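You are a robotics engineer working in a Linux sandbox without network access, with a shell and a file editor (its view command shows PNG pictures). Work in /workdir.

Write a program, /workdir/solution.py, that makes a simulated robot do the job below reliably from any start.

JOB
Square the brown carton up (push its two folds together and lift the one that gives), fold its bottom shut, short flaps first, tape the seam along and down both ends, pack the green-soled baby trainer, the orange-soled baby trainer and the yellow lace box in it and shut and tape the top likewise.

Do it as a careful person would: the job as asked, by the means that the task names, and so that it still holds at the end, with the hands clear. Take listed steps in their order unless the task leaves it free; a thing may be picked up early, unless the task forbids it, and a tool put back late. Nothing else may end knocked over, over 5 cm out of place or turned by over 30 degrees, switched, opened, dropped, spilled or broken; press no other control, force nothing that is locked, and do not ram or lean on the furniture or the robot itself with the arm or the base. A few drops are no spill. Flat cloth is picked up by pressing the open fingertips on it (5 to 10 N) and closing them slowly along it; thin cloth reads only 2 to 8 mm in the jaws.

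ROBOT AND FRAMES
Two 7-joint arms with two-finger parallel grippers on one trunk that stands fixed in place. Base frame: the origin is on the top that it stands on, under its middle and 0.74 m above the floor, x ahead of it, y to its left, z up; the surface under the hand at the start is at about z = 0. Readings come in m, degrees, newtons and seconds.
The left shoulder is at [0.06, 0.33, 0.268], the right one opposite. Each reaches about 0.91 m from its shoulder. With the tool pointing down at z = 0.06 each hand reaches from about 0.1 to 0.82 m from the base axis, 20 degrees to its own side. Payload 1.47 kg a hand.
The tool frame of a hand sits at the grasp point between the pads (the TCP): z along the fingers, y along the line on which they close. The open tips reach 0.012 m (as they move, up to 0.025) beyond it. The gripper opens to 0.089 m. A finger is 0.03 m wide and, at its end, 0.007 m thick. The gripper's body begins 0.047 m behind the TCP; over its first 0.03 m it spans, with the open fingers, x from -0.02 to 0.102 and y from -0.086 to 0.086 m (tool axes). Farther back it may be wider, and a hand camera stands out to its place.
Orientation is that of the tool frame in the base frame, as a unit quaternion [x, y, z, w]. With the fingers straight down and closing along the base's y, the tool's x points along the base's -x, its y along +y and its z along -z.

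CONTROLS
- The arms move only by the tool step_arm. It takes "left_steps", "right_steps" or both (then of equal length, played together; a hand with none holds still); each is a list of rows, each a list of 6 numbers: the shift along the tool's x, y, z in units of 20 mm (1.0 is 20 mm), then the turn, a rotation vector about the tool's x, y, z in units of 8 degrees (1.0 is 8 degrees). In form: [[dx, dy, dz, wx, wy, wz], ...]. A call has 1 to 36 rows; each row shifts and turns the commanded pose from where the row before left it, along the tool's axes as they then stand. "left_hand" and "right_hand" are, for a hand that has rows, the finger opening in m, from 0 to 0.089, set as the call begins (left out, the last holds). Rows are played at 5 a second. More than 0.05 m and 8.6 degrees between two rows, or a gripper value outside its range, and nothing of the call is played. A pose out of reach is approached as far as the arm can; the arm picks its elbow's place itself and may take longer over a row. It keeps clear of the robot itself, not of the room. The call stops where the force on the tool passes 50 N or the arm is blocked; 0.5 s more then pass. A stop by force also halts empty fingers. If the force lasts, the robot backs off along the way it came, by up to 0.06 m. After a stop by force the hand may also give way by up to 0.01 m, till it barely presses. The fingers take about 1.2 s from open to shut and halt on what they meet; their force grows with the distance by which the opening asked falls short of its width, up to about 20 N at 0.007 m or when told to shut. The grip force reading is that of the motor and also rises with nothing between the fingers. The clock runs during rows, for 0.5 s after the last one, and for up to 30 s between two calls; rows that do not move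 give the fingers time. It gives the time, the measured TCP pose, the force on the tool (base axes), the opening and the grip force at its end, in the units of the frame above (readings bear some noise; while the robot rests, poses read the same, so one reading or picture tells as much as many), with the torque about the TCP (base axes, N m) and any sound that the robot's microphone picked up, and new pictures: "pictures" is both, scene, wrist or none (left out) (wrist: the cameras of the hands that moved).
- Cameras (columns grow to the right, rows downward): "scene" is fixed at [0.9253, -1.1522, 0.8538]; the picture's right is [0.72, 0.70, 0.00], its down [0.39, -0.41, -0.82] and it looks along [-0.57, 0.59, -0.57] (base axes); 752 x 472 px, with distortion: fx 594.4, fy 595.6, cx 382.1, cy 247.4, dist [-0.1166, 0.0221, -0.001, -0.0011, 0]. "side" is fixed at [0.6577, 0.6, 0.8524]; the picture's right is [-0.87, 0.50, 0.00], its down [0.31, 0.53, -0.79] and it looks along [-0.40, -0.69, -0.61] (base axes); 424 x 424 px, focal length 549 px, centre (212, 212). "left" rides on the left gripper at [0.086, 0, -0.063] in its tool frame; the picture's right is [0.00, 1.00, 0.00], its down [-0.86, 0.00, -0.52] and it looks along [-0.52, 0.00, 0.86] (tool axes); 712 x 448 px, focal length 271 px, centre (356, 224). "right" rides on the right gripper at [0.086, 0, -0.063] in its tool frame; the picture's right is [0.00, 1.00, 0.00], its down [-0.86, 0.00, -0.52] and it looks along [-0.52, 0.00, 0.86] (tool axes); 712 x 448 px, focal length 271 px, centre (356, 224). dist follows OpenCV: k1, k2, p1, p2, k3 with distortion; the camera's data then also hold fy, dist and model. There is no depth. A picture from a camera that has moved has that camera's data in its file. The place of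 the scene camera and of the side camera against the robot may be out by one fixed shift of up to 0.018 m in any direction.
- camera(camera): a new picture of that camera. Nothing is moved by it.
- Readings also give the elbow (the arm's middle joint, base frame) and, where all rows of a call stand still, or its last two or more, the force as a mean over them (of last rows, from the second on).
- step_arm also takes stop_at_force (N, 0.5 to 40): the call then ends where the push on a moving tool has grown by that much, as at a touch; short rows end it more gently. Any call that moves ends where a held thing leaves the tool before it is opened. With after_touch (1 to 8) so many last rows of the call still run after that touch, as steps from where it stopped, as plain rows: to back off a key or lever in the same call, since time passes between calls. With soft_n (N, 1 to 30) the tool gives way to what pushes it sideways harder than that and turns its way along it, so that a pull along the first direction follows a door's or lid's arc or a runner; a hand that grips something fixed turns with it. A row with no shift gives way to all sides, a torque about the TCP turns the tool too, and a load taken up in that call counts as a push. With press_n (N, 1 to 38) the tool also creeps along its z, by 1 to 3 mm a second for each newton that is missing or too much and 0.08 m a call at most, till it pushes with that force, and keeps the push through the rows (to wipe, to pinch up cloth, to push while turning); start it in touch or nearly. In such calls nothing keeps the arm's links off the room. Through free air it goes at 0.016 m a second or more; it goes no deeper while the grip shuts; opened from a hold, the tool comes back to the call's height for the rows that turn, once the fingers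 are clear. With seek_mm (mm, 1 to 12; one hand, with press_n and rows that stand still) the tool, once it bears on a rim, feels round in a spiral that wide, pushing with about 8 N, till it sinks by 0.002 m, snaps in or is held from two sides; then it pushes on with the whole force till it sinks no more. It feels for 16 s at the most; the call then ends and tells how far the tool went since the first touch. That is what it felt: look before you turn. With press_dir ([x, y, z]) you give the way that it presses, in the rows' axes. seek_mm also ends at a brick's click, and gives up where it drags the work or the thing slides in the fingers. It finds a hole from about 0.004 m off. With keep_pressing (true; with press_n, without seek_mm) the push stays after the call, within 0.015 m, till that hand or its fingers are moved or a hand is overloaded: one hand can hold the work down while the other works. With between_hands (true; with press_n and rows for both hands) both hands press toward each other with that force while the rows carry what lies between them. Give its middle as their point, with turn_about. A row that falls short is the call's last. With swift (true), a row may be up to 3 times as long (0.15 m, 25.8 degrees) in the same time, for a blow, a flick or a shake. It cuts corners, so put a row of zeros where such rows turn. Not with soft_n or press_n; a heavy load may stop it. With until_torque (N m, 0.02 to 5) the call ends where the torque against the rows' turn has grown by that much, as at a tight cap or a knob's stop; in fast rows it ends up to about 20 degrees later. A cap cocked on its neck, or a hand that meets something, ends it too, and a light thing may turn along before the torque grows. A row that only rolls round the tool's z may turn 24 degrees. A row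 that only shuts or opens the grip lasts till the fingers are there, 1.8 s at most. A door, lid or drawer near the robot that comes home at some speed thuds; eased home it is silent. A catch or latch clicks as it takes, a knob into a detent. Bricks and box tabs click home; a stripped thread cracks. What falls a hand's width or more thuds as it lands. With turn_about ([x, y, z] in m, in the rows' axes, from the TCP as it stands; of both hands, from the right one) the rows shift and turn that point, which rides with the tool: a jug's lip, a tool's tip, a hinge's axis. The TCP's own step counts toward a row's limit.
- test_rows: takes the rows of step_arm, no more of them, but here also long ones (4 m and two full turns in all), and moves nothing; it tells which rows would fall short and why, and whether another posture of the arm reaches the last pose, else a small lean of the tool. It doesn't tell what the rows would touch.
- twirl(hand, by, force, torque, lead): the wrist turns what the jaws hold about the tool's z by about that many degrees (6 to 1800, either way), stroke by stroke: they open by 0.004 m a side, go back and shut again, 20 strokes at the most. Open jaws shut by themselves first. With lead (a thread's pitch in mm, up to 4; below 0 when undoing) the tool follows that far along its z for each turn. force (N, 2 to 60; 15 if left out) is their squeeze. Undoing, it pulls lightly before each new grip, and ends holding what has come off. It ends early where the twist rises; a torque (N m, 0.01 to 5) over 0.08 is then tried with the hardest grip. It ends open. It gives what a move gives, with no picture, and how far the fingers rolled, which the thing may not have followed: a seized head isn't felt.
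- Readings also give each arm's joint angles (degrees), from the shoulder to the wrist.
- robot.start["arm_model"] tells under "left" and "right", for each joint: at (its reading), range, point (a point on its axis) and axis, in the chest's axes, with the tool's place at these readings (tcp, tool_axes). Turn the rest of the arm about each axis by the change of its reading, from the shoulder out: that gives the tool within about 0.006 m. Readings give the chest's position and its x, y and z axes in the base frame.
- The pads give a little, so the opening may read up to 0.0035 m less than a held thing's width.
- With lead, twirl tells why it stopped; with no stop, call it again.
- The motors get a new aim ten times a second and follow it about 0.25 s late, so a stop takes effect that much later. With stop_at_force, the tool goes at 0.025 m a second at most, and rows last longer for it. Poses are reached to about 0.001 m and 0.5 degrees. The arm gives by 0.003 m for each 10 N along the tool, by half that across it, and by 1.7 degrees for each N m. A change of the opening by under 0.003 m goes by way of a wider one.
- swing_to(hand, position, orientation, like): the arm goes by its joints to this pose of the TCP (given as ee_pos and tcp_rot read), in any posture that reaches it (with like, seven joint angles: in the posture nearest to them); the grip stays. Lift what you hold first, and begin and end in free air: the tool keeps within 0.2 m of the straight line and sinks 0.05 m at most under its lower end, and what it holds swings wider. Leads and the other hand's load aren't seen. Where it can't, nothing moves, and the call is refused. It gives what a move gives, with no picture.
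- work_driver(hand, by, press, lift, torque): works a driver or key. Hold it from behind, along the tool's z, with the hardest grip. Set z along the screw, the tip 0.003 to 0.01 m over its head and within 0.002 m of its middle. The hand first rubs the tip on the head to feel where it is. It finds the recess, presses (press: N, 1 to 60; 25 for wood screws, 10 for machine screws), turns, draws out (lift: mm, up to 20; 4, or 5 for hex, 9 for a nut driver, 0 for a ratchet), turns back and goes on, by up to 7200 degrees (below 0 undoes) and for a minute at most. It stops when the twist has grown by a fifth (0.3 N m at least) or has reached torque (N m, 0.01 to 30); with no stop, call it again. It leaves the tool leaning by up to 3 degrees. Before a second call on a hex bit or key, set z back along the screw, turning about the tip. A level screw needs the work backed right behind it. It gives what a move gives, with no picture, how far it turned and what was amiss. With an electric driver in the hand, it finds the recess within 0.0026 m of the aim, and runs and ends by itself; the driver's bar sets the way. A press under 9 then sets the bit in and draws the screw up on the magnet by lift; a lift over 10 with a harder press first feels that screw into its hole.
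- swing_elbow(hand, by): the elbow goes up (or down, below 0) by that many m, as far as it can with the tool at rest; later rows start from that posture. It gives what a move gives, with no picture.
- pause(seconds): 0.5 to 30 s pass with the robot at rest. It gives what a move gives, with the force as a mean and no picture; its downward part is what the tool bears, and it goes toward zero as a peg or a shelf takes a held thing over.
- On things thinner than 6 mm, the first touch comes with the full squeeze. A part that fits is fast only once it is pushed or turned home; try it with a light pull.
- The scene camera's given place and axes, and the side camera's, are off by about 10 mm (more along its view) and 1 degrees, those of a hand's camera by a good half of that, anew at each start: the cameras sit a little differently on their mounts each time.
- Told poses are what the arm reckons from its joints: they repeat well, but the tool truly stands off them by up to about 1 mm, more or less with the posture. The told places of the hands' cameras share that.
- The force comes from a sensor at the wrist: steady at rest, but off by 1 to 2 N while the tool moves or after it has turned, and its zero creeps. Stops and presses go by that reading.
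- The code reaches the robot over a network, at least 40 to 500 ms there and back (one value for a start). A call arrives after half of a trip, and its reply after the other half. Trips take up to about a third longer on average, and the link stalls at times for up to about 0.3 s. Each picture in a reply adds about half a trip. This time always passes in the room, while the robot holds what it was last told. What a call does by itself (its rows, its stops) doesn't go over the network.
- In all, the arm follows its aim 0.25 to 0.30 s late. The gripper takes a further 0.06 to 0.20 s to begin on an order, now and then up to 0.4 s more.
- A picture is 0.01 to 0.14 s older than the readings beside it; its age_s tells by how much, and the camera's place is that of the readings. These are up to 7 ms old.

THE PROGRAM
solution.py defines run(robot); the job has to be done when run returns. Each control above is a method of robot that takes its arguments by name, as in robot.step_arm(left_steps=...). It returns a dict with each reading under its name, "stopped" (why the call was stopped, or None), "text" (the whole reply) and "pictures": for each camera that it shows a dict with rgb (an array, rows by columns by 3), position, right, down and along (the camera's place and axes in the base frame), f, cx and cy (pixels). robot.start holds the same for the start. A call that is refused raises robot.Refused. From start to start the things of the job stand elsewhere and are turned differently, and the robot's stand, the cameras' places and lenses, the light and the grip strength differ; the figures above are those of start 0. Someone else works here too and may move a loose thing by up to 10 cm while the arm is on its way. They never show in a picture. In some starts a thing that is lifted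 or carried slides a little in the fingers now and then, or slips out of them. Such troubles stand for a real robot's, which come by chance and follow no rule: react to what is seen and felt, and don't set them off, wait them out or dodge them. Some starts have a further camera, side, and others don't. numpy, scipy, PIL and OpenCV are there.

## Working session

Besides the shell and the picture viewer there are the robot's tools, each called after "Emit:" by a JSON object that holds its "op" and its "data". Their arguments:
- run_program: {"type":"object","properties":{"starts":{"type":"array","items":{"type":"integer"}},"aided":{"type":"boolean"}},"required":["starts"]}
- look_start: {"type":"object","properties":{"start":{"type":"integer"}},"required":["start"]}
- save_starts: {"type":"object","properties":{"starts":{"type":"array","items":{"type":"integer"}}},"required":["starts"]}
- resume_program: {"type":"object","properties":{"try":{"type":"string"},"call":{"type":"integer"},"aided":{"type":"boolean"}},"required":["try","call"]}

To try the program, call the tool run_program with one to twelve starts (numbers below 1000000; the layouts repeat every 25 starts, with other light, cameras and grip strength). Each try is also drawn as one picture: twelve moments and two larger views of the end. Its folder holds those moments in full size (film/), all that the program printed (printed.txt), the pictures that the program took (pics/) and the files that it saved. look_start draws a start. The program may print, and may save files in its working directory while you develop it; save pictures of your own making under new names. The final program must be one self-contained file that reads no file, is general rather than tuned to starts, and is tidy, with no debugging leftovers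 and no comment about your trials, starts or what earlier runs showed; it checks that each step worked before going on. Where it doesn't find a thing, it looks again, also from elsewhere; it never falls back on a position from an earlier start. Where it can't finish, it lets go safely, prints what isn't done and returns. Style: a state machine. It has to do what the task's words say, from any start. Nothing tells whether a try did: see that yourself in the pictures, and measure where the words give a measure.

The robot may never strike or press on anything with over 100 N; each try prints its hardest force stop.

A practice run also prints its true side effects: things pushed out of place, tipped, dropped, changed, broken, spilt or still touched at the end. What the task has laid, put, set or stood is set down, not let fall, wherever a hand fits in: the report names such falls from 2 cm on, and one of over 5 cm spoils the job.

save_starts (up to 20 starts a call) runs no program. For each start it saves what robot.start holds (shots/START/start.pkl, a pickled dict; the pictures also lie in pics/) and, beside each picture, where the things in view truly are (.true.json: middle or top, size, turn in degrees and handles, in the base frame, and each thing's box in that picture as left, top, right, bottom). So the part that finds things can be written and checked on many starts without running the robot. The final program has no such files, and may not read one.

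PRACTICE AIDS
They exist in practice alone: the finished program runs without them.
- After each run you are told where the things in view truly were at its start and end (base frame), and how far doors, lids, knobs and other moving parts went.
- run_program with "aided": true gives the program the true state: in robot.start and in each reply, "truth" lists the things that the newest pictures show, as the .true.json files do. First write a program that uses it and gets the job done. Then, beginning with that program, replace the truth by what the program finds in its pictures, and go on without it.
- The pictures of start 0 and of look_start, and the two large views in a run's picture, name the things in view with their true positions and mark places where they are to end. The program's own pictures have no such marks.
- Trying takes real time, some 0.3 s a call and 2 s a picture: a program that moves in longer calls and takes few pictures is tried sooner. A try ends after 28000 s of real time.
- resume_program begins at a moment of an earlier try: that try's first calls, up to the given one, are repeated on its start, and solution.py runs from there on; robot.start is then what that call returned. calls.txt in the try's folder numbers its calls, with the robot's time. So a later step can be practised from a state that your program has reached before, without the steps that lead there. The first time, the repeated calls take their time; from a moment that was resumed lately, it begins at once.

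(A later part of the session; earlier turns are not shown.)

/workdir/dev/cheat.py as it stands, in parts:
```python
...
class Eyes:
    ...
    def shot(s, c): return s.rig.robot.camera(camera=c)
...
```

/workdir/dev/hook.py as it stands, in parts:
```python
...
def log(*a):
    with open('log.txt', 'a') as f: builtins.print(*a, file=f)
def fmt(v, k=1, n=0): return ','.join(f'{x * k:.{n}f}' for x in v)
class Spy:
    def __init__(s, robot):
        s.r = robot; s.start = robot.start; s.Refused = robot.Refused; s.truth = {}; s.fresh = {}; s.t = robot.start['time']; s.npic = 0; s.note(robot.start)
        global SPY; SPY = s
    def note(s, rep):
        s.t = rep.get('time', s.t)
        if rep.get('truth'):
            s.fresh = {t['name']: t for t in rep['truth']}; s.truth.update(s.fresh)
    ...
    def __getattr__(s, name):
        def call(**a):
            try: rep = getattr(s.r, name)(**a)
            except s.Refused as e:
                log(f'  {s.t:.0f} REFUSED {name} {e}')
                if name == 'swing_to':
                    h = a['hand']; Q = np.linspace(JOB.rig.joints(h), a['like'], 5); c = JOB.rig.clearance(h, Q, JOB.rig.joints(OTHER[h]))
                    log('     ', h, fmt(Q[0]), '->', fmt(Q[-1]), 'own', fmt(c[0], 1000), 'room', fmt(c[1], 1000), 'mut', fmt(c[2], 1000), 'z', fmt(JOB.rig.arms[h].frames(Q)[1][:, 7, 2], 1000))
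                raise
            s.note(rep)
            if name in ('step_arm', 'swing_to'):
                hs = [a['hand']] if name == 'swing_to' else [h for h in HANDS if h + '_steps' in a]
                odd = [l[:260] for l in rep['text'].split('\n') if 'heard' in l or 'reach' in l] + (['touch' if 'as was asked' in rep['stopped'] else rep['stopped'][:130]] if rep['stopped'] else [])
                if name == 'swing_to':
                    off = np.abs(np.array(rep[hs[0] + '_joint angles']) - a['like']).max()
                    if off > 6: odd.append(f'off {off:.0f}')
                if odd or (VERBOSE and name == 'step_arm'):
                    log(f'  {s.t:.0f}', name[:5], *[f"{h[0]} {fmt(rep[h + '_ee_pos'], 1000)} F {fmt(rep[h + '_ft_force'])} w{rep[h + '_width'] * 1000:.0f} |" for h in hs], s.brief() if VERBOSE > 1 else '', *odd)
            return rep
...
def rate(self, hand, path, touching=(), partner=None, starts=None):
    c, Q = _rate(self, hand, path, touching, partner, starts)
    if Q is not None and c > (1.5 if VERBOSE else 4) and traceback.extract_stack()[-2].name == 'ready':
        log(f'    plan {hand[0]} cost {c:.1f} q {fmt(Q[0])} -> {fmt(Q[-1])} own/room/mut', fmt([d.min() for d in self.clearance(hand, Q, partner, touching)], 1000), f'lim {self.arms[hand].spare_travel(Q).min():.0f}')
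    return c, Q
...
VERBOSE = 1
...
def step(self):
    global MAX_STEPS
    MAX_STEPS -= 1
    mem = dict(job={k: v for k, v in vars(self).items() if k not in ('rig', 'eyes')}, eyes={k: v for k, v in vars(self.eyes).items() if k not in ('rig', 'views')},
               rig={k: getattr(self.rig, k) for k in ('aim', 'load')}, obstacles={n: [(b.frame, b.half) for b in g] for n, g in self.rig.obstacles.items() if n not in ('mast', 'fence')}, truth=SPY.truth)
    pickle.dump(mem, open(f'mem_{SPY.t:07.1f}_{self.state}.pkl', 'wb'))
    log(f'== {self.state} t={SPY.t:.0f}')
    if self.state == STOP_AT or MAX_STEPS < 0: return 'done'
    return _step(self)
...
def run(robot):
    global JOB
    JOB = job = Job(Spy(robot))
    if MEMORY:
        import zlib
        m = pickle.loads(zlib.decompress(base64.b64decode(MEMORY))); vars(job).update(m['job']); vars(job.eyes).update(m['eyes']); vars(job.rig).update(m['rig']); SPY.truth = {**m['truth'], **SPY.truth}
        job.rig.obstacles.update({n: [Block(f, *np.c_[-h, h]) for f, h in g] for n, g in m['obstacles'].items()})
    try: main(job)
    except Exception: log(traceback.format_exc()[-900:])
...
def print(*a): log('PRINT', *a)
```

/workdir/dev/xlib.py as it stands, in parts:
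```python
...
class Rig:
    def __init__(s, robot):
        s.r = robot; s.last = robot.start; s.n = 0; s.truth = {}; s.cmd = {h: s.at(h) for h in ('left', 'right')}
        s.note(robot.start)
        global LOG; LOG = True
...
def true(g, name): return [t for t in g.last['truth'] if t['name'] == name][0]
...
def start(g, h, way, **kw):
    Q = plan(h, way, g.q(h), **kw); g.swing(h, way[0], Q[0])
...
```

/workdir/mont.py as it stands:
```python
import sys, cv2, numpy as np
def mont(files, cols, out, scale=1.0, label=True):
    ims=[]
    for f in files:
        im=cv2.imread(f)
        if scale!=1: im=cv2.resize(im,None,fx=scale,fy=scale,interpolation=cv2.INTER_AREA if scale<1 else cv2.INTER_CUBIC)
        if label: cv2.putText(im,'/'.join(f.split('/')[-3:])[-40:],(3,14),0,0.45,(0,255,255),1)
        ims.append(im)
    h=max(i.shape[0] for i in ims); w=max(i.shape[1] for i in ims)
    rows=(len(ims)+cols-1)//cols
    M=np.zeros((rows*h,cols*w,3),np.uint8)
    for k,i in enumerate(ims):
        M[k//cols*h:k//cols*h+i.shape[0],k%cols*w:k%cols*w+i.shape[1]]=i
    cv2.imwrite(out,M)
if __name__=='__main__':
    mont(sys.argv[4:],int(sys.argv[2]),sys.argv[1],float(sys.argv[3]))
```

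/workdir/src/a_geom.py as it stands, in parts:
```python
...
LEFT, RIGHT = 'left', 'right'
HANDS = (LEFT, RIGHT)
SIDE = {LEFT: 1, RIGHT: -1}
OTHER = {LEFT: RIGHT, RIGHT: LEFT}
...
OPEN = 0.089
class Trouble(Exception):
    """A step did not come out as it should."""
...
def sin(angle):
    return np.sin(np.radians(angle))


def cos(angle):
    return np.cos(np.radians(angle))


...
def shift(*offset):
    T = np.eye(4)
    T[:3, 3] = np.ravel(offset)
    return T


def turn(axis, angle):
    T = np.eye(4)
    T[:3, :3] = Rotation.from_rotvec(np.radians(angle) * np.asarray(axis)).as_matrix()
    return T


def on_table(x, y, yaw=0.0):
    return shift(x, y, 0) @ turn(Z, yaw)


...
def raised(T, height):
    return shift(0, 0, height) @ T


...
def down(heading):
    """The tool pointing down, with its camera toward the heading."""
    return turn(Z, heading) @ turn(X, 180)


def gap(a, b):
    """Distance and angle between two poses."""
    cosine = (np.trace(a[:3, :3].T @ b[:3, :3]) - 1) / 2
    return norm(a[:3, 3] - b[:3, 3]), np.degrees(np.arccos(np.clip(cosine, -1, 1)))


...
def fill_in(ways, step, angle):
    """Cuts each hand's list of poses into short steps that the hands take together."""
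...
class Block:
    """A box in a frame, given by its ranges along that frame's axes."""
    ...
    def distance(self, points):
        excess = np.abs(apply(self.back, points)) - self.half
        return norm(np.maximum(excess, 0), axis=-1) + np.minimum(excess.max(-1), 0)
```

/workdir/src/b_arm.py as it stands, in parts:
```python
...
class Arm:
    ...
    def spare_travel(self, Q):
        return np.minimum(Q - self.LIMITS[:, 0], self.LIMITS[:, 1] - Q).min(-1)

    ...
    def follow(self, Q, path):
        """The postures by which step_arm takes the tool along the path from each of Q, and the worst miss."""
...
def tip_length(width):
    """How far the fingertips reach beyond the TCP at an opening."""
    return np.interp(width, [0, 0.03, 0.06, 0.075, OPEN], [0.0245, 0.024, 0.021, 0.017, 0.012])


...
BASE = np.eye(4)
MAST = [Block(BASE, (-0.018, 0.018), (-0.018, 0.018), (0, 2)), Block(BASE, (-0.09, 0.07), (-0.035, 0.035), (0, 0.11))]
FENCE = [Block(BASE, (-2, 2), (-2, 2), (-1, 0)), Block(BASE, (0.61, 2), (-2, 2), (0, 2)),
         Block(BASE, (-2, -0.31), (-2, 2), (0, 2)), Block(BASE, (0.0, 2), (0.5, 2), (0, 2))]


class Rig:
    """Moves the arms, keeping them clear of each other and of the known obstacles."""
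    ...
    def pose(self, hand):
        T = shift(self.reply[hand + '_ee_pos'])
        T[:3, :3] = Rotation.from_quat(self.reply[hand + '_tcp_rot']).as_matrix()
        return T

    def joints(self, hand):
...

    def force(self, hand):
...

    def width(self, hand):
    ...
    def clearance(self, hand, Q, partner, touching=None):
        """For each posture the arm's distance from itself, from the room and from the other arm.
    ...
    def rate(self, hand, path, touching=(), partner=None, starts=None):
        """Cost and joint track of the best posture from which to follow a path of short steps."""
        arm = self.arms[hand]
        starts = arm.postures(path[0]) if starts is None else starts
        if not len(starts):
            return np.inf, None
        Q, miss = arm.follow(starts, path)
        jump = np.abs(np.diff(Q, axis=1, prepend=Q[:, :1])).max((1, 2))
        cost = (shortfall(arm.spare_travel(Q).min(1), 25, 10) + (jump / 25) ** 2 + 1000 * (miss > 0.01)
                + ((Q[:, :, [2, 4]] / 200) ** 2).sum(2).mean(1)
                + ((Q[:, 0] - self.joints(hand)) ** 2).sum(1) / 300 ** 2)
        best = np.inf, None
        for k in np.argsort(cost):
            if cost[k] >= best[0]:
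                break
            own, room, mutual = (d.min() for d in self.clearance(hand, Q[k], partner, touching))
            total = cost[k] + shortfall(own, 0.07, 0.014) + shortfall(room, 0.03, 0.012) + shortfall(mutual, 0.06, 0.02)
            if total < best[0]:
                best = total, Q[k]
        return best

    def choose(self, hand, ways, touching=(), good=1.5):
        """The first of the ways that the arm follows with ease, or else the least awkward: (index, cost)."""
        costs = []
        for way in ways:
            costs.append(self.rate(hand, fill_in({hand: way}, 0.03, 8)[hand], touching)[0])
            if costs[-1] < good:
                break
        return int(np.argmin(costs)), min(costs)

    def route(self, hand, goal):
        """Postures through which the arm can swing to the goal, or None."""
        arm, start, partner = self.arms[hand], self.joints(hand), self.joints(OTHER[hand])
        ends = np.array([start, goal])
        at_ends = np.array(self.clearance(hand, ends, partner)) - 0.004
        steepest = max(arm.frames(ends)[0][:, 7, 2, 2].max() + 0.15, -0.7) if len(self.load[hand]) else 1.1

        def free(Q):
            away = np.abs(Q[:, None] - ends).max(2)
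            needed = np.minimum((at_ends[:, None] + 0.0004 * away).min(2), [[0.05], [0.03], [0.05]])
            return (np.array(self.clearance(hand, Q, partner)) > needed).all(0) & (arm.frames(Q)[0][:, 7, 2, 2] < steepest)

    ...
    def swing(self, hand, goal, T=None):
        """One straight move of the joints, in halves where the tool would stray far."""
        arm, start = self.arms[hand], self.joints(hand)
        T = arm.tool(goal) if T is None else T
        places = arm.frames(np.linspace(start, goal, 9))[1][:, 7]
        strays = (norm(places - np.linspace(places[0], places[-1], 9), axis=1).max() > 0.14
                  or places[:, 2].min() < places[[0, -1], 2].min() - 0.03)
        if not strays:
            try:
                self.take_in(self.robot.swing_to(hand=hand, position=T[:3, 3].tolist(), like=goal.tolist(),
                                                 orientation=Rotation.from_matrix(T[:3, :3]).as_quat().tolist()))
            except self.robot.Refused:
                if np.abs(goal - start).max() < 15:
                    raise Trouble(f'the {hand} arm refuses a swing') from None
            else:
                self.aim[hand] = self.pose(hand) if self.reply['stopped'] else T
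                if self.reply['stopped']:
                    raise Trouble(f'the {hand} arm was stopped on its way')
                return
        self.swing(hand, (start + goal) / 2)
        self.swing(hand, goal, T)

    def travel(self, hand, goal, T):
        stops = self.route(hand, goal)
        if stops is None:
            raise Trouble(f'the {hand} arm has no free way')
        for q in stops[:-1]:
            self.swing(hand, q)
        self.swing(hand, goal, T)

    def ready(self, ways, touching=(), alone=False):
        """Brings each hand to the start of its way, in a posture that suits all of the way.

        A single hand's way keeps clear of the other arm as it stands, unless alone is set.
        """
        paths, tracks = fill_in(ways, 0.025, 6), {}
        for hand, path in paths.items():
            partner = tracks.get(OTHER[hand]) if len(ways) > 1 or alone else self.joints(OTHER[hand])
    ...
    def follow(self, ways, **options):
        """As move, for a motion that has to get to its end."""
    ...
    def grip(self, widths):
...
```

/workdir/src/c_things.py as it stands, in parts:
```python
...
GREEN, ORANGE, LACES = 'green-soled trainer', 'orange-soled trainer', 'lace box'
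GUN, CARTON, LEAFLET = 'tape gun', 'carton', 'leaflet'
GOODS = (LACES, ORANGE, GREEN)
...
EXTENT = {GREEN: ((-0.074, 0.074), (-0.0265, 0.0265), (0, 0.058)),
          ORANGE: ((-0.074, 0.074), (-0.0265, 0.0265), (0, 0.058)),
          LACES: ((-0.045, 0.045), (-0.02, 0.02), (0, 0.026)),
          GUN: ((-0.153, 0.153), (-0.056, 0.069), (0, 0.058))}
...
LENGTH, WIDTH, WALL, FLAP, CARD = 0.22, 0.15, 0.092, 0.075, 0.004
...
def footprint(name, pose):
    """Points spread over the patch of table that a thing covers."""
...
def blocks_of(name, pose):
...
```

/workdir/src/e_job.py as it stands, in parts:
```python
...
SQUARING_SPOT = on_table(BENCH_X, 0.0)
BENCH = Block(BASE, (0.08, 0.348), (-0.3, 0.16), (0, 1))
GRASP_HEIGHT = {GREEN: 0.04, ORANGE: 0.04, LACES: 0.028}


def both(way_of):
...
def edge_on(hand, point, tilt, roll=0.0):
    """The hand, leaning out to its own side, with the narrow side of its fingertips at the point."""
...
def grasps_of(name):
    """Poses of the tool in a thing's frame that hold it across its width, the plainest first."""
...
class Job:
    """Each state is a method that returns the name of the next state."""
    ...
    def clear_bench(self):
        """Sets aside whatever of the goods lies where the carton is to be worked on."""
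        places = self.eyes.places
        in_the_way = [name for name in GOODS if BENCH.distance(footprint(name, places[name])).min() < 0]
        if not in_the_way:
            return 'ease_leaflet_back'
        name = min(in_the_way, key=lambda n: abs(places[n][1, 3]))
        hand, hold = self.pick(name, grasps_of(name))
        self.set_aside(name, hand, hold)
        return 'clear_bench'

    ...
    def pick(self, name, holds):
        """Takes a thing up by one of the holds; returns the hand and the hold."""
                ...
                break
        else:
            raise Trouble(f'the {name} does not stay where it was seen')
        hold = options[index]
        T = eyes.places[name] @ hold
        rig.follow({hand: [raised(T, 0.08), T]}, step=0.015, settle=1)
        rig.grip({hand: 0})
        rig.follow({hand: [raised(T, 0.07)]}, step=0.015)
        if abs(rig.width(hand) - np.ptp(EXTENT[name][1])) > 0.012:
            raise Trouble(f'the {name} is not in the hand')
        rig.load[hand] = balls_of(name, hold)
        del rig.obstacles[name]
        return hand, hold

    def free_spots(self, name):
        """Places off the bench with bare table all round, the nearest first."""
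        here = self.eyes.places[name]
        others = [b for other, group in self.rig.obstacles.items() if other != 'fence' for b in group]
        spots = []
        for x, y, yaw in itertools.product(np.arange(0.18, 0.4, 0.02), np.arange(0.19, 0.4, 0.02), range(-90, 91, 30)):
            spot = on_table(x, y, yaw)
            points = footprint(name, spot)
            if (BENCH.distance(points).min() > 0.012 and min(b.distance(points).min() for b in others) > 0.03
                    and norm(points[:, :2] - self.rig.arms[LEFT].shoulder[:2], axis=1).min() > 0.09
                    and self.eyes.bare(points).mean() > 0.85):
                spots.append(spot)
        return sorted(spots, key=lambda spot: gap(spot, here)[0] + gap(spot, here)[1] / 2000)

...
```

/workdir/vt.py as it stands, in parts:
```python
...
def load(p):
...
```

Emit:
{"op": "resume_program", "data": {"try": "035_start1", "call": 39, "aided": true}}

```text
start 1: the program ran to its end; ended at 160 s after 49 calls; force stops 0; side effects: none; picture: runs/036_start1/film.png
truly, at the start (base frame, m): brown carton middle [0.126, -0.095, 0.002], turned -90.0 degrees; green-soled baby trainer middle [0.217, 0.288, 0.029], turned 122.0 degrees; brown carton inside top [0.086, -0.095, 0.079], turned -90.0 degrees; orange-soled baby trainer middle [0.227, 0.104, 0.029], turned 63.0 degrees; yellow lace box middle [0.1, 0.083, 0.013], turned -81.0 degrees; leaflet middle [0.485, -0.17, 0.133], turned -90.0 degrees; notebook middle [0.501, 0.295, 0.007], turned -10.0 degrees; brown carton left top flap middle [0.206, -0.06, 0.008], turned to 0.0 degrees (shut 90.0, open 0.0); brown carton front top flap middle [0.21, -0.095, 0.002], turned to 0.0 degrees (shut 90.0, open 0.0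); brown carton back top flap middle [0.21, -0.245, 0.011], turned to 0.0 degrees (shut 90.0, open 0.0); brown carton left wall middle [0.126, -0.06, 0.008], turned to 2.0 degrees (shut 90.0, open 0.0); brown carton back wall middle [0.126, -0.245, 0.011], turned to 178.0 degrees (shut 90.0, open 0.0)
truly, at the end (base frame, m): brown carton middle [0.213, -0.001, 0.002], turned -91.0 degrees; green-soled baby trainer middle [0.217, 0.288, 0.029], turned 122.0 degrees; brown carton inside top [0.173, -0.001, 0.079], turned -91.0 degrees; orange-soled baby trainer middle [0.363, 0.371, 0.029], turned -119.0 degrees; yellow lace box middle [0.341, 0.231, 0.013], turned -90.0 degrees; brown carton back top flap middle [0.295, -0.152, 0.011], turned to 0.5 degrees (shut 90.0, open 0.0); brown carton back wall middle [0.211, -0.151, 0.011], turned to 178.0 degrees (shut 90.0, open 0.0); brown carton left top flap middle [0.293, 0.033, 0.008], turned to 0.0 degrees (shut 90.0, open 0.0); brown carton left wall middle [0.213, 0.034, 0.008], turned to 2.0 degrees (shut 90.0, open 0.0); leaflet middle [0.485, -0.17, 0.133], turned -90.0 degrees; brown carton back bottom flap middle [0.127, -0.15, 0.011], turned to 0.0 degrees (shut 90.0, open 0.0); brown carton front top flap middle [0.297, -0.003, 0.002], turned to 0.0 degrees (shut 90.0, open 0.0); brown carton left bottom flap middle [0.134, 0.035, 0.008], turned to 0.0 degrees (shut 90.0, open 0.0); brown carton front bottom flap middle [0.129, 0.0, 0.002], turned to 0.0 degrees (shut 90.0, open 0.0); notebook middle [0.501, 0.295, 0.007], turned -10.0 degrees
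truly, parts that move: brown carton left top flap turns from 90 (shut) to 0 (open) degrees: 0 at the start, 0 to 0 on the way, 0 at the end; brown carton front top flap turns from 90 (shut) to 0 (open) degrees: 0 at the start, 0 to 0 on the way, 0 at the end; brown carton back top flap turns from 90 (shut) to 0 (open) degrees: 0 at the start, 0 to 0.5 on the way, 0.5 at the end; brown carton left wall turns from 90 (shut) to 0 (open) degrees: 2 at the start, 2 to 2 on the way, 2 at the end; brown carton back wall turns from 90 (shut) to 0 (open) degrees: 178 at the start, 178 to 178 on the way, 178 at the end; brown carton back bottom flap turns from 90 (shut) to 0 (open) degrees: 0 at the start, 0 to 0 on the way, 0 at the end; brown carton left bottom flap turns from 90 (shut) to 0 (open) degrees: 0 at the start, 0 to 0 on the way, 0 at the end; brown carton front bottom flap turns from 90 (shut) to 0 (open) degrees: 0 at the start, 0 to 0 on the way, 0 at the end
```

```bash
cd /workdir && ./lg 'REF|own|=='
```

```text
# runs/036_start1
== clear_bench t=70
== clear_bench t=96
== ease_leaflet_back t=96
== place_sheet t=96
    plan l cost 3.2 q 61,19,23,119,-11,43,-0 -> 49,16,19,136,-11,29,-13 own/room/mut 133,29,26 lim 45
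== place_sheet t=128
== place_sheet t=151
== square_up t=159
```

```bash
cd /workdir && ./lg; tail -8 runs/035_start1/calls.txt; sed -n 38,48p runs/036_start1/calls.txt; ls runs/035_start1/film; cat runs/035_start1/printed.txt | tail -5 | cut -c1-300
```

```text
# runs/036_start1
== clear_bench t=70
  75 step_ l 241,98,150 F 1,1,-0 w79 | 
    spot orange-soled trainer [0.227, 0.104, 0.029] 63.0 0
  78 step_ l 241,97,40 F 1,1,0 w79 | 
  80 step_ l 241,97,41 F 1,1,0 w41 | 
  81 step_ l 241,98,110 F 1,1,-1 w41 | 
  91 step_ l 348,377,52 F -0,-1,-0 w41 | 
  93 step_ l 348,377,41 F -1,-0,0 w41 |  touch
  95 step_ l 348,377,41 F -0,0,-0 w78 | 
  96 step_ l 346,377,151 F -0,-0,-0 w78 | 
    spot orange-soled trainer [0.363, 0.371, 0.029] -119.0 0
== clear_bench t=96
== ease_leaflet_back t=96
== place_sheet t=96
    carton flat 126,-95 0.0  C 126,-95,2 y-90 t0
    plan l cost 3.2 q 61,19,23,119,-11,43,-0 -> 49,16,19,136,-11,29,-13 own/room/mut 133,29,26 lim 45
  118 step_ l 126,-170,36 F 0,1,-0 w88 | 
  121 step_ l 126,-170,25 F 0,0,1 w89 |  touch
  122 step_ l 126,-170,25 F -0,2,4 w89 | 
  126 step_ l 215,-75,25 F -2,-2,5 w89 | 
  128 step_ l 214,-74,104 F 0,0,-0 w88 | 
== place_sheet t=128
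    carton flat 203,-8 -1.0  C 203,-8,2 y-91 t0
  144 step_ l 201,-83,36 F -0,0,0 w88 | 
  147 step_ l 202,-83,25 F -1,0,1 w89 |  touch
  148 step_ l 202,-83,25 F 0,-0,4 w89 | 
  150 step_ l 214,-76,25 F -1,-2,4 w89 | 
  151 step_ l 214,-75,104 F -0,-0,-0 w88 | 
== place_sheet t=151
    carton flat 213,-1 -1.0  C 213,-1,2 y-91 t0
== square_up t=159
35 61.5 s swing_to
36 63.8 s step_arm
37 66.3 s step_arm
38 68.0 s step_arm
39 69.7 s step_arm
40 69.9 s camera
41 72.0 s swing_to
42 73.4 s swing_to
38 68.0 s step_arm
39 69.7 s step_arm
40 71.7 s swing_to
41 73.5 s swing_to
42 75.0 s step_arm
43 75.2 s camera
44 77.8 s step_arm
45 79.7 s step_arm
46 81.4 s step_arm
47 83.3 s swing_to
48 86.2 s swing_to
00_0s.png
01_6s.png
02_12s.png
03_19s.png
04_26s.png
05_33s.png
06_45s.png
07_52s.png
08_57s.png
09_64s.png
10_70s.png
11_74s.png
```

```bash
cd /workdir && python3 - <<'EOF'
p='dev/hook.py'; s=open(p).read()
s=s.replace("s.npic = 0;","s.n = 0;").replace("            s.note(rep)\n            if name in","            s.note(rep); s.n += 1\n            if name in")
s=s.replace("truth=SPY.truth)","truth=SPY.truth, n=SPY.n, reply={k: v for k, v in self.rig.reply.items() if k != 'pictures'})").replace("mem_{SPY.t:07.1f}_","mem_{SPY.n:04d}_").replace("t={SPY.t:.0f}')","t={SPY.t:.0f} call {SPY.n}')")
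s=s.replace("SPY.truth = {**m['truth'], **SPY.truth}","SPY.truth = {**m['truth'], **SPY.truth}; SPY.n = m.get('n', 0)")
s=s.replace("log(f'  {s.t:.0f}', name[:5]","log(f'  {s.n}', name[:2]")
open(p,'w').write(s)
EOF
cat > res <<'EOF'
#!/usr/bin/env python3
# ./res RUN STATE [k] -> writes dev/mem.py, prints the call number
import sys, glob, base64, zlib
d = glob.glob(f'/workdir/runs/{sys.argv[1]}*')[0]; fs = sorted(glob.glob(f'{d}/mem_*_{sys.argv[2]}.pkl')); f = fs[int(sys.argv[3]) if len(sys.argv) > 3 else 0]
print(d.split('/')[-1], 'call', int(f.split('mem_')[1][:4]))
open('/workdir/dev/mem.py', 'w').write(f'MEMORY = {base64.b64encode(zlib.compress(open(f, "rb").read()))!r}\n')
EOF
cat > dev/t.py <<'EOF'
def main(job):
    rig = job.rig; log(fmt(rig.joints(LEFT)), rig.clearance(LEFT, rig.joints(LEFT)[None], rig.joints(RIGHT)), rig.pose(LEFT), rig.width(LEFT))
    rig.aim[LEFT] = rig.pose(LEFT)
    job.pick(ORANGE, grasps_of(ORANGE))
EOF
./mk cheat t mem
```

```text
(no output)
```

Emit:
{"op": "resume_program", "data": {"try": "035_start1", "call": 42, "aided": true}}

```text
start 1: the program ran to its end; ended at 83 s after 6 calls; force stops 0; side effects: pk shoe orange is still touched; picture: runs/037_start1/film.png
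truly, at the start (base frame, m): brown carton middle [0.126, -0.095, 0.002], turned -90.0 degrees; green-soled baby trainer middle [0.217, 0.288, 0.029], turned 122.0 degrees; brown carton inside top [0.086, -0.095, 0.079], turned -90.0 degrees; orange-soled baby trainer middle [0.227, 0.104, 0.029], turned 63.0 degrees; yellow lace box middle [0.1, 0.083, 0.013], turned -81.0 degrees; leaflet middle [0.485, -0.17, 0.133], turned -90.0 degrees; notebook middle [0.501, 0.295, 0.007], turned -10.0 degrees; brown carton left top flap middle [0.206, -0.06, 0.008], turned to 0.0 degrees (shut 90.0, open 0.0); brown carton front top flap middle [0.21, -0.095, 0.002], turned to 0.0 degrees (shut 90.0, open 0.0); brown carton back top flap middle [0.21, -0.245, 0.011], turned to 0.0 degrees (shut 90.0, open 0.0); brown carton left wall middle [0.126, -0.06, 0.008], turned to 2.0 degrees (shut 90.0, open 0.0); brown carton back wall middle [0.126, -0.245, 0.011], turned to 178.0 degrees (shut 90.0, open 0.0)
truly, at the end (base frame, m): brown carton middle [0.126, -0.095, 0.002], turned -90.0 degrees; green-soled baby trainer middle [0.217, 0.288, 0.029], turned 122.0 degrees; brown carton inside top [0.086, -0.095, 0.079], turned -90.0 degrees; orange-soled baby trainer middle [0.226, 0.104, 0.099], turned 64.0 degrees; yellow lace box middle [0.341, 0.231, 0.013], turned -90.0 degrees; brown carton left top flap middle [0.206, -0.06, 0.008], turned to 0.0 degrees (shut 90.0, open 0.0); brown carton left wall middle [0.126, -0.06, 0.008], turned to 2.0 degrees (shut 90.0, open 0.0); brown carton front top flap middle [0.21, -0.095, 0.002], turned to 0.0 degrees (shut 90.0, open 0.0); brown carton left bottom flap middle [0.046, -0.06, 0.008], turned to 0.0 degrees (shut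 90.0, open 0.0); brown carton front bottom flap middle [0.042, -0.095, 0.002], turned to 0.0 degrees (shut 90.0, open 0.0); notebook middle [0.501, 0.295, 0.007], turned -10.0 degrees; leaflet middle [0.485, -0.17, 0.133], turned -90.0 degrees; brown carton back top flap middle [0.21, -0.245, 0.011], turned to 0.0 degrees (shut 90.0, open 0.0); brown carton back wall middle [0.126, -0.245, 0.011], turned to 178.0 degrees (shut 90.0, open 0.0); red tape gun middle [0.16, -0.526, 0.029], turned 10.0 degrees; brown carton back bottom flap middle [0.042, -0.245, 0.011], turned to 0.0 degrees (shut 90.0, open 0.0)
truly, parts that move: brown carton left top flap turns from 90 (shut) to 0 (open) degrees: 0 at the start, 0 to 0 on the way, 0 at the end; brown carton front top flap turns from 90 (shut) to 0 (open) degrees: 0 at the start, 0 to 0 on the way, 0 at the end; brown carton back top flap turns from 90 (shut) to 0 (open) degrees: 0 at the start, 0 to 0 on the way, 0 at the end; brown carton left wall turns from 90 (shut) to 0 (open) degrees: 2 at the start, 2 to 2 on the way, 2 at the end; brown carton back wall turns from 90 (shut) to 0 (open) degrees: 178 at the start, 178 to 178 on the way, 178 at the end; brown carton right top flap turns from 90 (shut) to 0 (open) degrees: -0 at the start, -0 to -0 on the way, -0 at the end; brown carton left bottom flap turns from 90 (shut) to 0 (open) degrees: 0 at the start, 0 to 0 on the way, 0 at the end; brown carton back bottom flap turns from 90 (shut) to 0 (open) degrees: 0 at the start, 0 to 0 on the way, 0 at the end
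```

```bash
cd /workdir && ./lg; python3 mont.py tmp/m.png 2 0.8 runs/035_start1/film/1[01]*
```

```text
# runs/037_start1
144,83,-113,162,63,91,117 (array([0.089]), array([0.036]), array([0.277])) [[-0.718  0.695 -0.022  0.267]
 [ 0.694  0.718  0.041  0.201]
 [ 0.045  0.014 -0.999  0.111]
 [ 0.     0.     0.     1.   ]] 0.066
  2 st l 241,97,150 F 1,1,-0 w79 | 
    spot orange-soled trainer [0.227, 0.104, 0.029] 63.0 0
  4 st l 241,97,40 F 1,1,-0 w79 | 
  5 st l 241,98,41 F 0,1,-0 w41 | 
  6 st l 241,98,110 F 1,1,-1 w41 | 
```

View /workdir/tmp/m.png

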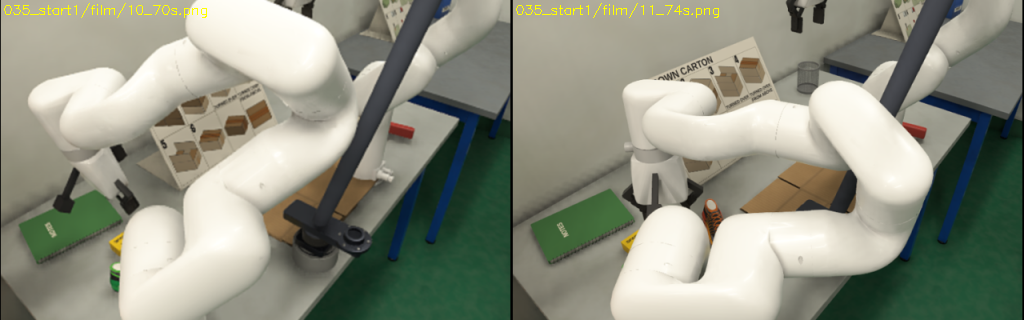

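```bash
cd /workdir && cat > ed.py <<'EOF'
def sub(path, old, new, count=1):
    s = open('/workdir/' + path).read()
    assert s.count(old) >= 1, ('missing', path, old[:70])
    assert count != 1 or s.count(old) == 1, ('ambiguous', path, old[:70])
    open('/workdir/' + path, 'w').write(s.replace(old, new))
def method(path, text, after=None):
    """replace (or insert after a named def) the defs in text, by name and indentation"""
    import re
    s = open('/workdir/' + path).read(); text = text.strip('\n'); ind = len(text) - len(text.lstrip(' '))
    def span(name):
        m = list(re.finditer(r'^%sdef %s\(' % (' ' * ind, name), s, re.M))
        if not m: return None
        assert len(m) == 1, name
        e = re.search(r'\n+(?= {0,%d}\S)|\n*\Z' % ind, s[m[0].end():]); return m[0].start(), m[0].end() + e.start()
    for part in re.split(r'\n+(?=%sdef )' % (' ' * ind), text):
        name = re.match(r' *def (\w+)', part)[1]; sp = span(name)
        if sp: s = s[:sp[0]] + part + s[sp[1]:]
        else: e = span(after)[1]; s = s[:e] + ('\n\n' if ind else '\n\n\n') + part + s[e:]
        after = name
    open('/workdir/' + path, 'w').write(s)
def drop(path, name, ind=4):
    import re
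    s = open('/workdir/' + path).read(); m = re.search(r'^%sdef %s\(' % (' ' * ind, name), s, re.M)
    e = re.search(r'\n+(?= {0,%d}\S)|\n*\Z' % ind, s[m.end():]); open('/workdir/' + path, 'w').write(s[:m.start()].rstrip('\n') + s[m.end() + e.start():])
ARM, THINGS, EYES, JOB = 'src/b_arm.py', 'src/c_things.py', 'src/d_eyes.py', 'src/e_job.py'
EOF
python3 - <<'EOF'
from ed import *
sub(ARM,"Block(BASE, (-0.018, 0.018), (-0.018, 0.018), (0, 2))","Block(BASE, (-0.03, 0.03), (-0.03, 0.03), (0, 2))")
sub(ARM,"+ ((Q[:, :, [2, 4]] / 200) ** 2).sum(2).mean(1)","+ ((Q[:, :, [1, 2, 4]] / [90, 200, 200]) ** 2).sum(2).mean(1)")
sub(ARM,"def route(self, hand, goal):\n        \"\"\"Postures through which the arm can swing to the goal, or None.","def route(self, hand, goal, berth):\n        \"\"\"Postures through which the arm can swing to the goal, giving all a berth, or None.")
sub(ARM,"[[0.05], [0.03], [0.05]])","np.add([[0.05], [0.03], [0.06]], berth))")
sub(ARM,"(at_ends[:, None] + 0.0004 * away)","(at_ends[:, None] + (0.0004 + berth / 30) * away)")
sub(ARM,"raise Trouble(f'the {hand} arm refuses a swing') from None","raise")
method(ARM,'''
    def travel(self, hand, goal, T):
        for berth in (0, 0.015, 0.03):
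            stops = self.route(hand, goal, berth)
            if stops is None:
                break
            try:
                for q in stops[:-1]:
                    self.swing(hand, q)
                self.swing(hand, goal, T)
                return
            except self.robot.Refused:
                continue
        raise Trouble(f'the {hand} arm has no free way')
''')
sub(JOB,"np.ptp(EXTENT[name][1])) > 0.012","GRASP_WIDTH) > 0.016")
sub(JOB,"LACES: 0.028}\n","LACES: 0.028}\nGRASP_WIDTH = 0.043\n")
method(JOB,'''
    def square_up(self):
        """Pushes the folds together, lifts the one that gives, and bends it past square so that it stays."""
        rig = self.rig
        sheet = self.eyes.places[CARTON]

        def frame(angle):
            return sheet @ shift(0, np.interp(angle, [30, 88], [0, -0.09]), 0)

        def stop(angle, away=0.0):
            return frame(angle) @ edge_on(LEFT, (0, LENGTH / 2 + away, np.interp(angle, [35, 88], [0.002, 0.016])),
                                          np.interp(angle, [35, 88], [0, 25]))

        def lifter(angle, away=0.0, press=0.0):
            fold = (0, -LENGTH / 2 - WIDTH * cos(angle) - away, CARD + WIDTH * sin(angle) - press)
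            tilt, overlap = np.interp(angle, [10, 60], [10, 20]), np.interp(angle, [10, 60, 80], [0.005, 0.02, 0.026])
            return (frame(angle) @ shift(fold) @ turn(Y, np.interp(angle, [30, 80], [12, 0])) @ turn(X, tilt) @ down(0)
                    @ shift(0, -OPEN / 2, overlap - tip_length(OPEN)))

        rising = np.arange(10, 89, 6)
        rig.grip({LEFT: 0.03, RIGHT: OPEN})
        rig.ready({LEFT: [raised(stop(2, 0.012), 0.08), stop(2, 0.012)] + [stop(a) for a in rising],
                   RIGHT: [raised(lifter(2, 0.015), 0.08), lifter(2, 0.015)] + [lifter(a) for a in rising]}, [CARTON])
        rig.follow({LEFT: [stop(2, 0.012)], RIGHT: [lifter(2, 0.015)]}, step=0.012, settle=1)
        away = 0.0
        for angle in (2, 2, 2, 2, 2, 2.5, 3, 3.5, 4, 5, 6, 8, 10):
            rig.follow({LEFT: [stop(angle, away / 2)], RIGHT: [lifter(angle, away / 2)]}, step=0.003, settle=3)
            away -= np.clip((36 + rig.force(RIGHT)[1]) / 2500, -0.003, 0.006)
        for a in rising:
            rig.follow({LEFT: [stop(a, away / 2 * max(0, 1 - a / 35))], RIGHT: [lifter(a, away / 2 * max(0, 1 - a / 35))]}, step=0.005, settle=1)
        for press in (0.002, 0.004, 0.006, 0.008, 0.01, 0.012):
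            rig.follow({RIGHT: [lifter(88, 0, press)]}, settle=2)
            if rig.force(RIGHT)[2] > 9:
                break
        self.eyes.shot('scene')
        rig.follow({LEFT: [raised(stop(88, 0.03), 0.03), raised(stop(88, 0.06), 0.2)]})
        for a in (95, 105, 115, 125, 135, 120, 100, 90):
            rig.follow({RIGHT: [lifter(a, 0, press)]}, step=0.005, settle=1)
        rig.follow({RIGHT: [raised(lifter(88, 0.01), 0.06)]}, step=0.005)
        self.eyes.shot('scene')
        return 'stand_up'
''', after='place_sheet')
EOF
cat > dev/t.py <<'EOF'
STOP_AT='stand_up'; MAX_STEPS=12
_sq=Job.square_up
def sq(self):
    global VERBOSE; VERBOSE=2; return _sq(self)
Job.square_up=sq; VERBOSE=0
EOF
./mk cheat t
```

```text
(no output)
```

Emit:
{"op": "run_program", "data": {"starts": [9], "aided": true}}

```text
start 9: the program ran to its end; ended at 37 s after 21 calls; force stops 0; side effects: none; picture: runs/038_start9/film.png
truly, at the start (base frame, m): brown carton middle [0.239, -0.058, 0.002], turned -88.0 degrees; green-soled baby trainer middle [0.224, 0.294, 0.029], turned -66.0 degrees; brown carton inside top [0.199, -0.059, 0.079], turned -88.0 degrees; orange-soled baby trainer middle [0.247, 0.154, 0.029], turned 67.0 degrees; yellow lace box middle [0.06, 0.138, 0.013], turned -124.0 degrees; leaflet middle [0.474, -0.144, 0.133], turned -93.0 degrees; notebook middle [0.501, 0.295, 0.007], turned -10.0 degrees; brown carton back top flap middle [0.327, -0.206, 0.011], turned to 0.0 degrees (shut 90.0, open 0.0); brown carton front top flap middle [0.322, -0.056, 0.002], turned to 0.0 degrees (shut 90.0, open 0.0); brown carton left top flap middle [0.318, -0.021, 0.008], turned to 0.0 degrees (shut 90.0, open 0.0); brown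 carton right top flap middle [0.324, -0.241, 0.004], turned to -0.0 degrees (shut 90.0, open 0.0); brown carton back wall middle [0.243, -0.208, 0.011], turned to 178.0 degrees (shut 90.0, open 0.0); brown carton left wall middle [0.238, -0.023, 0.008], turned to 2.0 degrees (shut 90.0, open 0.0); brown carton right wall middle [0.244, -0.243, 0.004], turned to 2.0 degrees (shut 90.0, open 0.0); brown carton back bottom flap middle [0.159, -0.21, 0.011], turned to 0.0 degrees (shut 90.0, open 0.0); brown carton front bottom flap middle [0.155, -0.061, 0.002], turned to 0.0 degrees (shut 90.0, open 0.0)
truly, at the end (base frame, m): brown carton middle [0.239, -0.058, 0.002], turned -88.0 degrees; green-soled baby trainer middle [0.224, 0.294, 0.029], turned -66.0 degrees; brown carton inside top [0.199, -0.059, 0.079], turned -88.0 degrees; orange-soled baby trainer middle [0.247, 0.154, 0.029], turned 67.0 degrees; yellow lace box middle [0.06, 0.138, 0.013], turned -124.0 degrees; red tape gun middle [0.241, -0.545, 0.029], turned 13.0 degrees; notebook middle [0.501, 0.295, 0.007], turned -10.0 degrees; pen pot middle [0.501, -0.635, 0.049], turned -90.0 degrees
truly, parts that move: brown carton back top flap turns from 90 (shut) to 0 (open) degrees: 0 at the start, 0 to 0 on the way, 0 at the end; brown carton front top flap turns from 90 (shut) to 0 (open) degrees: 0 at the start, 0 to 0 on the way, 0 at the end; brown carton left top flap turns from 90 (shut) to 0 (open) degrees: 0 at the start, 0 to 0 on the way, 0 at the end; brown carton right top flap turns from 90 (shut) to 0 (open) degrees: -0 at the start, -0 to -0 on the way, -0 at the end; brown carton back wall turns from 90 (shut) to 0 (open) degrees: 178 at the start, 178 to 178 on the way, 178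 at the end; brown carton left wall turns from 90 (shut) to 0 (open) degrees: 2 at the start, 2 to 2 on the way, 2 at the end; brown carton right wall turns from 90 (shut) to 0 (open) degrees: 2 at the start, 2 to 2 on the way, 2 at the end; brown carton back bottom flap turns from 90 (shut) to 0 (open) degrees: 0 at the start, 0 to 0 on the way, 0 at the end
```

```bash
cd /workdir && N=70 ./lg
```

```text
# runs/038_start9
== survey t=0 call 0
== clear_bench t=36 call 21
    plan r cost 13.6 q 28,34,68,111,-23,70,-130 -> 35,44,57,114,-33,58,-126 own/room/mut 153,28,-12 lim 45
 def main(job): job.run()
                   ~~~~~~~^^
  File "solution.py", line 566, in run
    self.state = self.step()
                 ~~~~~~~~~^^
  File "solution.py", line 796, in step
    return _step(self)
  File "solution.py", line 569, in step
    return getattr(self, self.state)()
           ~~~~~~~~~~~~~~~~~~~~~~~~~^^
  File "solution.py", line 585, in clear_bench
    hand, hold = self.pick(name, grasps_of(name))
                 ~~~~~~~~~^^^^^^^^^^^^^^^^^^^^^^^
  File "solution.py", line 608, in pick
    rig.ready({hand: ways[index]}, [name])
    ~~~~~~~~~^^^^^^^^^^^^^^^^^^^^^^^^^^^^^
  File "solution.py", line 427, in ready
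    self.travel(hand, tracks[hand][0], ways[hand][0])
    ~~~~~~~~~~~^^^^^^^^^^^^^^^^^^^^^^^^^^^^^^^^^^^^^^
  File "solution.py", line 413, in travel
    raise Trouble(f'the {hand} arm has no free way')
<run_path>.Trouble: the right arm has no free way
```

```bash
cd /workdir && cat > off.py <<'EOF'
import glob, json, pickle, sys, time
for f in sorted(glob.glob('/workdir/src/*.py')): exec(open(f).read())
np.set_printoptions(precision=3, suppress=True, linewidth=200)
def fmt(v, k=1, n=0): return ','.join(f'{x * k:.{n}f}' for x in v)
def truths(s):
    o = {}
    for f in glob.glob(f'/workdir/shots/{s}/pics/*.true.json'):
        for t in json.load(open(f))['things']: o[t['name']] = t
    return o
class Stub:
    def __init__(s, n): s.start = pickle.load(open(f'/workdir/shots/{n}/start.pkl', 'rb'))
TN = {GREEN: 'green-soled baby trainer', ORANGE: 'orange-soled baby trainer', LACES: 'yellow lace box', GUN: 'red tape gun', LEAFLET: 'leaflet'}
def scene(s):
    rig = Rig(Stub(s)); o = truths(s); P = {}
    for n, k in TN.items():
        if k in o:
            T = on_table(*o[k]['centre'][:2], o[k]['yaw'] + (90 if n in (GREEN, ORANGE, LEAFLET) else 0))
            P[n] = T @ shift(-0.0965, 0, 0) if n == LEAFLET else T; rig.obstacles[n] = blocks_of(n, P[n])
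    return rig, P
def show(rig, ways, touching=(), tag=''):
    paths, tr = fill_in(ways, 0.025, 6), {}
    for h, p in paths.items():
        c, Q = rig.rate(h, p, touching, tr.get(OTHER[h])); 
        if Q is None: print(tag, h, 'none'); continue
        print(tag, h[0], f'{c:.1f}', fmt(Q[0]), '->', fmt(Q[-1]), 'o/r/m', fmt([d.min() for d in rig.clearance(h, Q, tr.get(OTHER[h]), touching)], 1000), f'lim {rig.arms[h].spare_travel(Q).min():.0f}'); tr[h] = Q
    return tr
EOF
python3 - <<'EOF'
from ed import *
method(ARM,'''
    def choose(self, hand, ways, touching=(), good=1.5):
        """The first of the ways that the arm follows with ease while the other rests, or else
        the least awkward: (index, cost)."""
        partner = self.rate(OTHER[hand], [REST[OTHER[hand]]])[1][0]
        costs = []
        for way in ways:
            costs.append(self.rate(hand, fill_in({hand: way}, 0.04, 10)[hand], touching, partner)[0])
            if costs[-1] < good:
                break
        return int(np.argmin(costs)), min(costs)

    def rest(self, hand):
        """Takes the hand up and out of the way, before its own shoulder."""
        if gap(self.aim[hand], REST[hand])[0] > 0.01:
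            self.ready({hand: [REST[hand]]})
''')
sub(ARM,"Block(BASE, (0.0, 2), (0.5, 2), (0, 2))]\n","Block(BASE, (0.0, 2), (0.5, 2), (0, 2))]\nREST = {hand: shift(0.31, 0.34 * SIDE[hand], 0.36) @ down(0) for hand in HANDS}\n")
EOF
cat > tmp/a.py <<'EOF'
from off import *
for s in range(25):
    rig, P = scene(s); out = []
    for n in GOODS:
        if n not in P: continue
        h = LEFT if P[n][1, 3] > -0.12 else RIGHT; r = []
        for heading in (0, 180):
            ps = (0, 15, -15, 30, -30, 45, -45); c = [rig.choose(h, [[raised(T, .11), T] for T in [P[n] @ shift(0 if n == LACES else -0.015, 0, GRASP_HEIGHT[n]) @ down(heading) @ turn(Y, p)]], [n])[1] for p in ps]
            i = next((i for i in range(7) if c[i] < 2.5), np.argmin(c)); r.append(f'{ps[i]}:{c[i]:.1f}')
        out.append(f'{n[:3]} ' + ' '.join(r))
    print(s, ' | '.join(out))
EOF
time PYTHONPATH=. python3 tmp/a.py
```

```text
Traceback (most recent call last):
  File "/workdir/tmp/a.py", line 1, in <module>
    from off import *
  File "/workdir/off.py", line 2, in <module>
    for f in sorted(glob.glob('/workdir/src/*.py')): exec(open(f).read())
                                                     ~~~~^^^^^^^^^^^^^^^^
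  File "<string>", line 8, in <module>
ModuleNotFoundError: No module named 'cv2'

real	0m0.046s
user	0m0.036s
sys	0m0.008s
```

```bash
cd /workdir && time python3 - < tmp/a.py
```

```text
0 lac 0:0.4 0:0.2 | ora 0:1.9 0:1.8 | gre 0:0.3 0:0.6
1 lac 15:3.1 -15:2.9 | ora 0:1.4 0:1.3 | gre 15:2.3 -30:1.6
2 lac 45:4.8 -30:9.1 | ora 0:1.6 0:1.4 | gre 15:1.6 0:2.3
3 lac 15:2.4 -30:3.3 | ora 15:2.0 30:2.1 | gre -30:2.5 45:2.3
4 lac 45:12.0 -30:5.4 | ora 0:0.2 0:0.6 | gre 0:2.0 0:2.0
5 lac 30:2.9 30:1.6 | ora 0:0.7 0:1.2 | gre 15:1.7 -15:1.9
6 lac -30:8.2 45:14.3 | ora 0:2.4 15:2.4 | gre 30:10.4 -15:15.3
7 lac 30:1.8 30:1.9 | ora 0:1.2 0:1.6 | gre -30:2.2 45:3.2
8 lac 0:5.9 30:2.1 | ora 45:3.1 0:1.9 | gre 0:1.8 15:1.2
9 lac 15:7.1 15:4.8 | ora 0:1.6 0:2.0 | gre -30:2.1 45:2.3
10 lac -30:7.0 45:20.4 | ora 0:1.3 0:1.6 | gre 30:1.9 -30:0.5
11 lac -15:14.5 45:13.6 | ora 0:2.2 30:0.2 | gre 0:2.0 0:2.5
12 lac 0:4.6 15:8.4 | ora 0:2.4 0:1.8 | gre 45:2.5 -15:2.8
13 lac 45:0.3 -15:1.9 | ora 0:1.8 15:1.4 | gre 0:0.3 0:1.0
14 lac 0:3.8 30:5.5 | ora 0:2.1 0:1.9 | gre 0:2.4 0:1.9
15 lac 15:2.4 -15:2.8 | ora 0:0.2 0:0.6 | gre 15:1.4 0:1.9
16 lac 45:2.2 30:2.4 | ora 0:2.1 0:1.8 | gre 45:1.8 -30:3.9
17 lac 0:0.3 0:0.5 | ora 30:2.2 -30:2.8 | gre 0:1.1 0:1.5
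18 lac 15:2.8 30:1.3 | ora 15:1.3 0:0.7 | gre 0:2.3 0:2.1
19 lac 0:9.0 30:4.4 | ora 0:0.2 0:0.5 | gre 0:2.1 0:2.5
20 lac -30:2.0 30:3.4 | ora 0:2.1 0:1.8 | gre 45:2.5 30:3.4
21 lac 45:13.7 -30:6.8 | ora 0:1.4 0:1.2 | gre 30:3.2 0:4.4
22 lac -30:3.5 30:14.4 | ora 0:1.9 0:2.2 | gre -30:2.9 45:1.9
23 lac 15:2.2 -15:1.7 | ora 0:0.4 0:0.8 | gre 0:2.0 0:1.9
24 lac 30:2.4 15:2.1 | ora 0:1.3 0:1.8 | gre -15:2.6 45:2.2
real	0m43.475s
user	0m43.324s
sys	0m0.112s
```

```bash
cd /workdir && python3 - <<'EOF'
from ed import *
sub(JOB,"BENCH = Block(BASE, (0.08, 0.348), (-0.3, 0.16), (0, 1))","BENCH = [Block(BASE, (0.08, 0.348), (-0.28, 0.125), (0, 1)), Block(BASE, (0.14, 0.29), (0, 0.17), (0, 1))]")
sub(JOB,"BENCH.distance(footprint(name, places[name])).min() < 0","nearest(BENCH, footprint(name, places[name])) < 0")
sub(JOB,"BENCH.distance(points).min() > 0.012 and min(b.distance(points).min() for b in others) > 0.03","nearest(BENCH, points) > 0.012 and nearest(others, points) > 0.025")
open('src/a_geom.py','a').write('''

def nearest(blocks, points):
    return min(block.distance(points).min() for block in blocks)
''')
EOF
./mk cheat t
```

```text
(no output)
```

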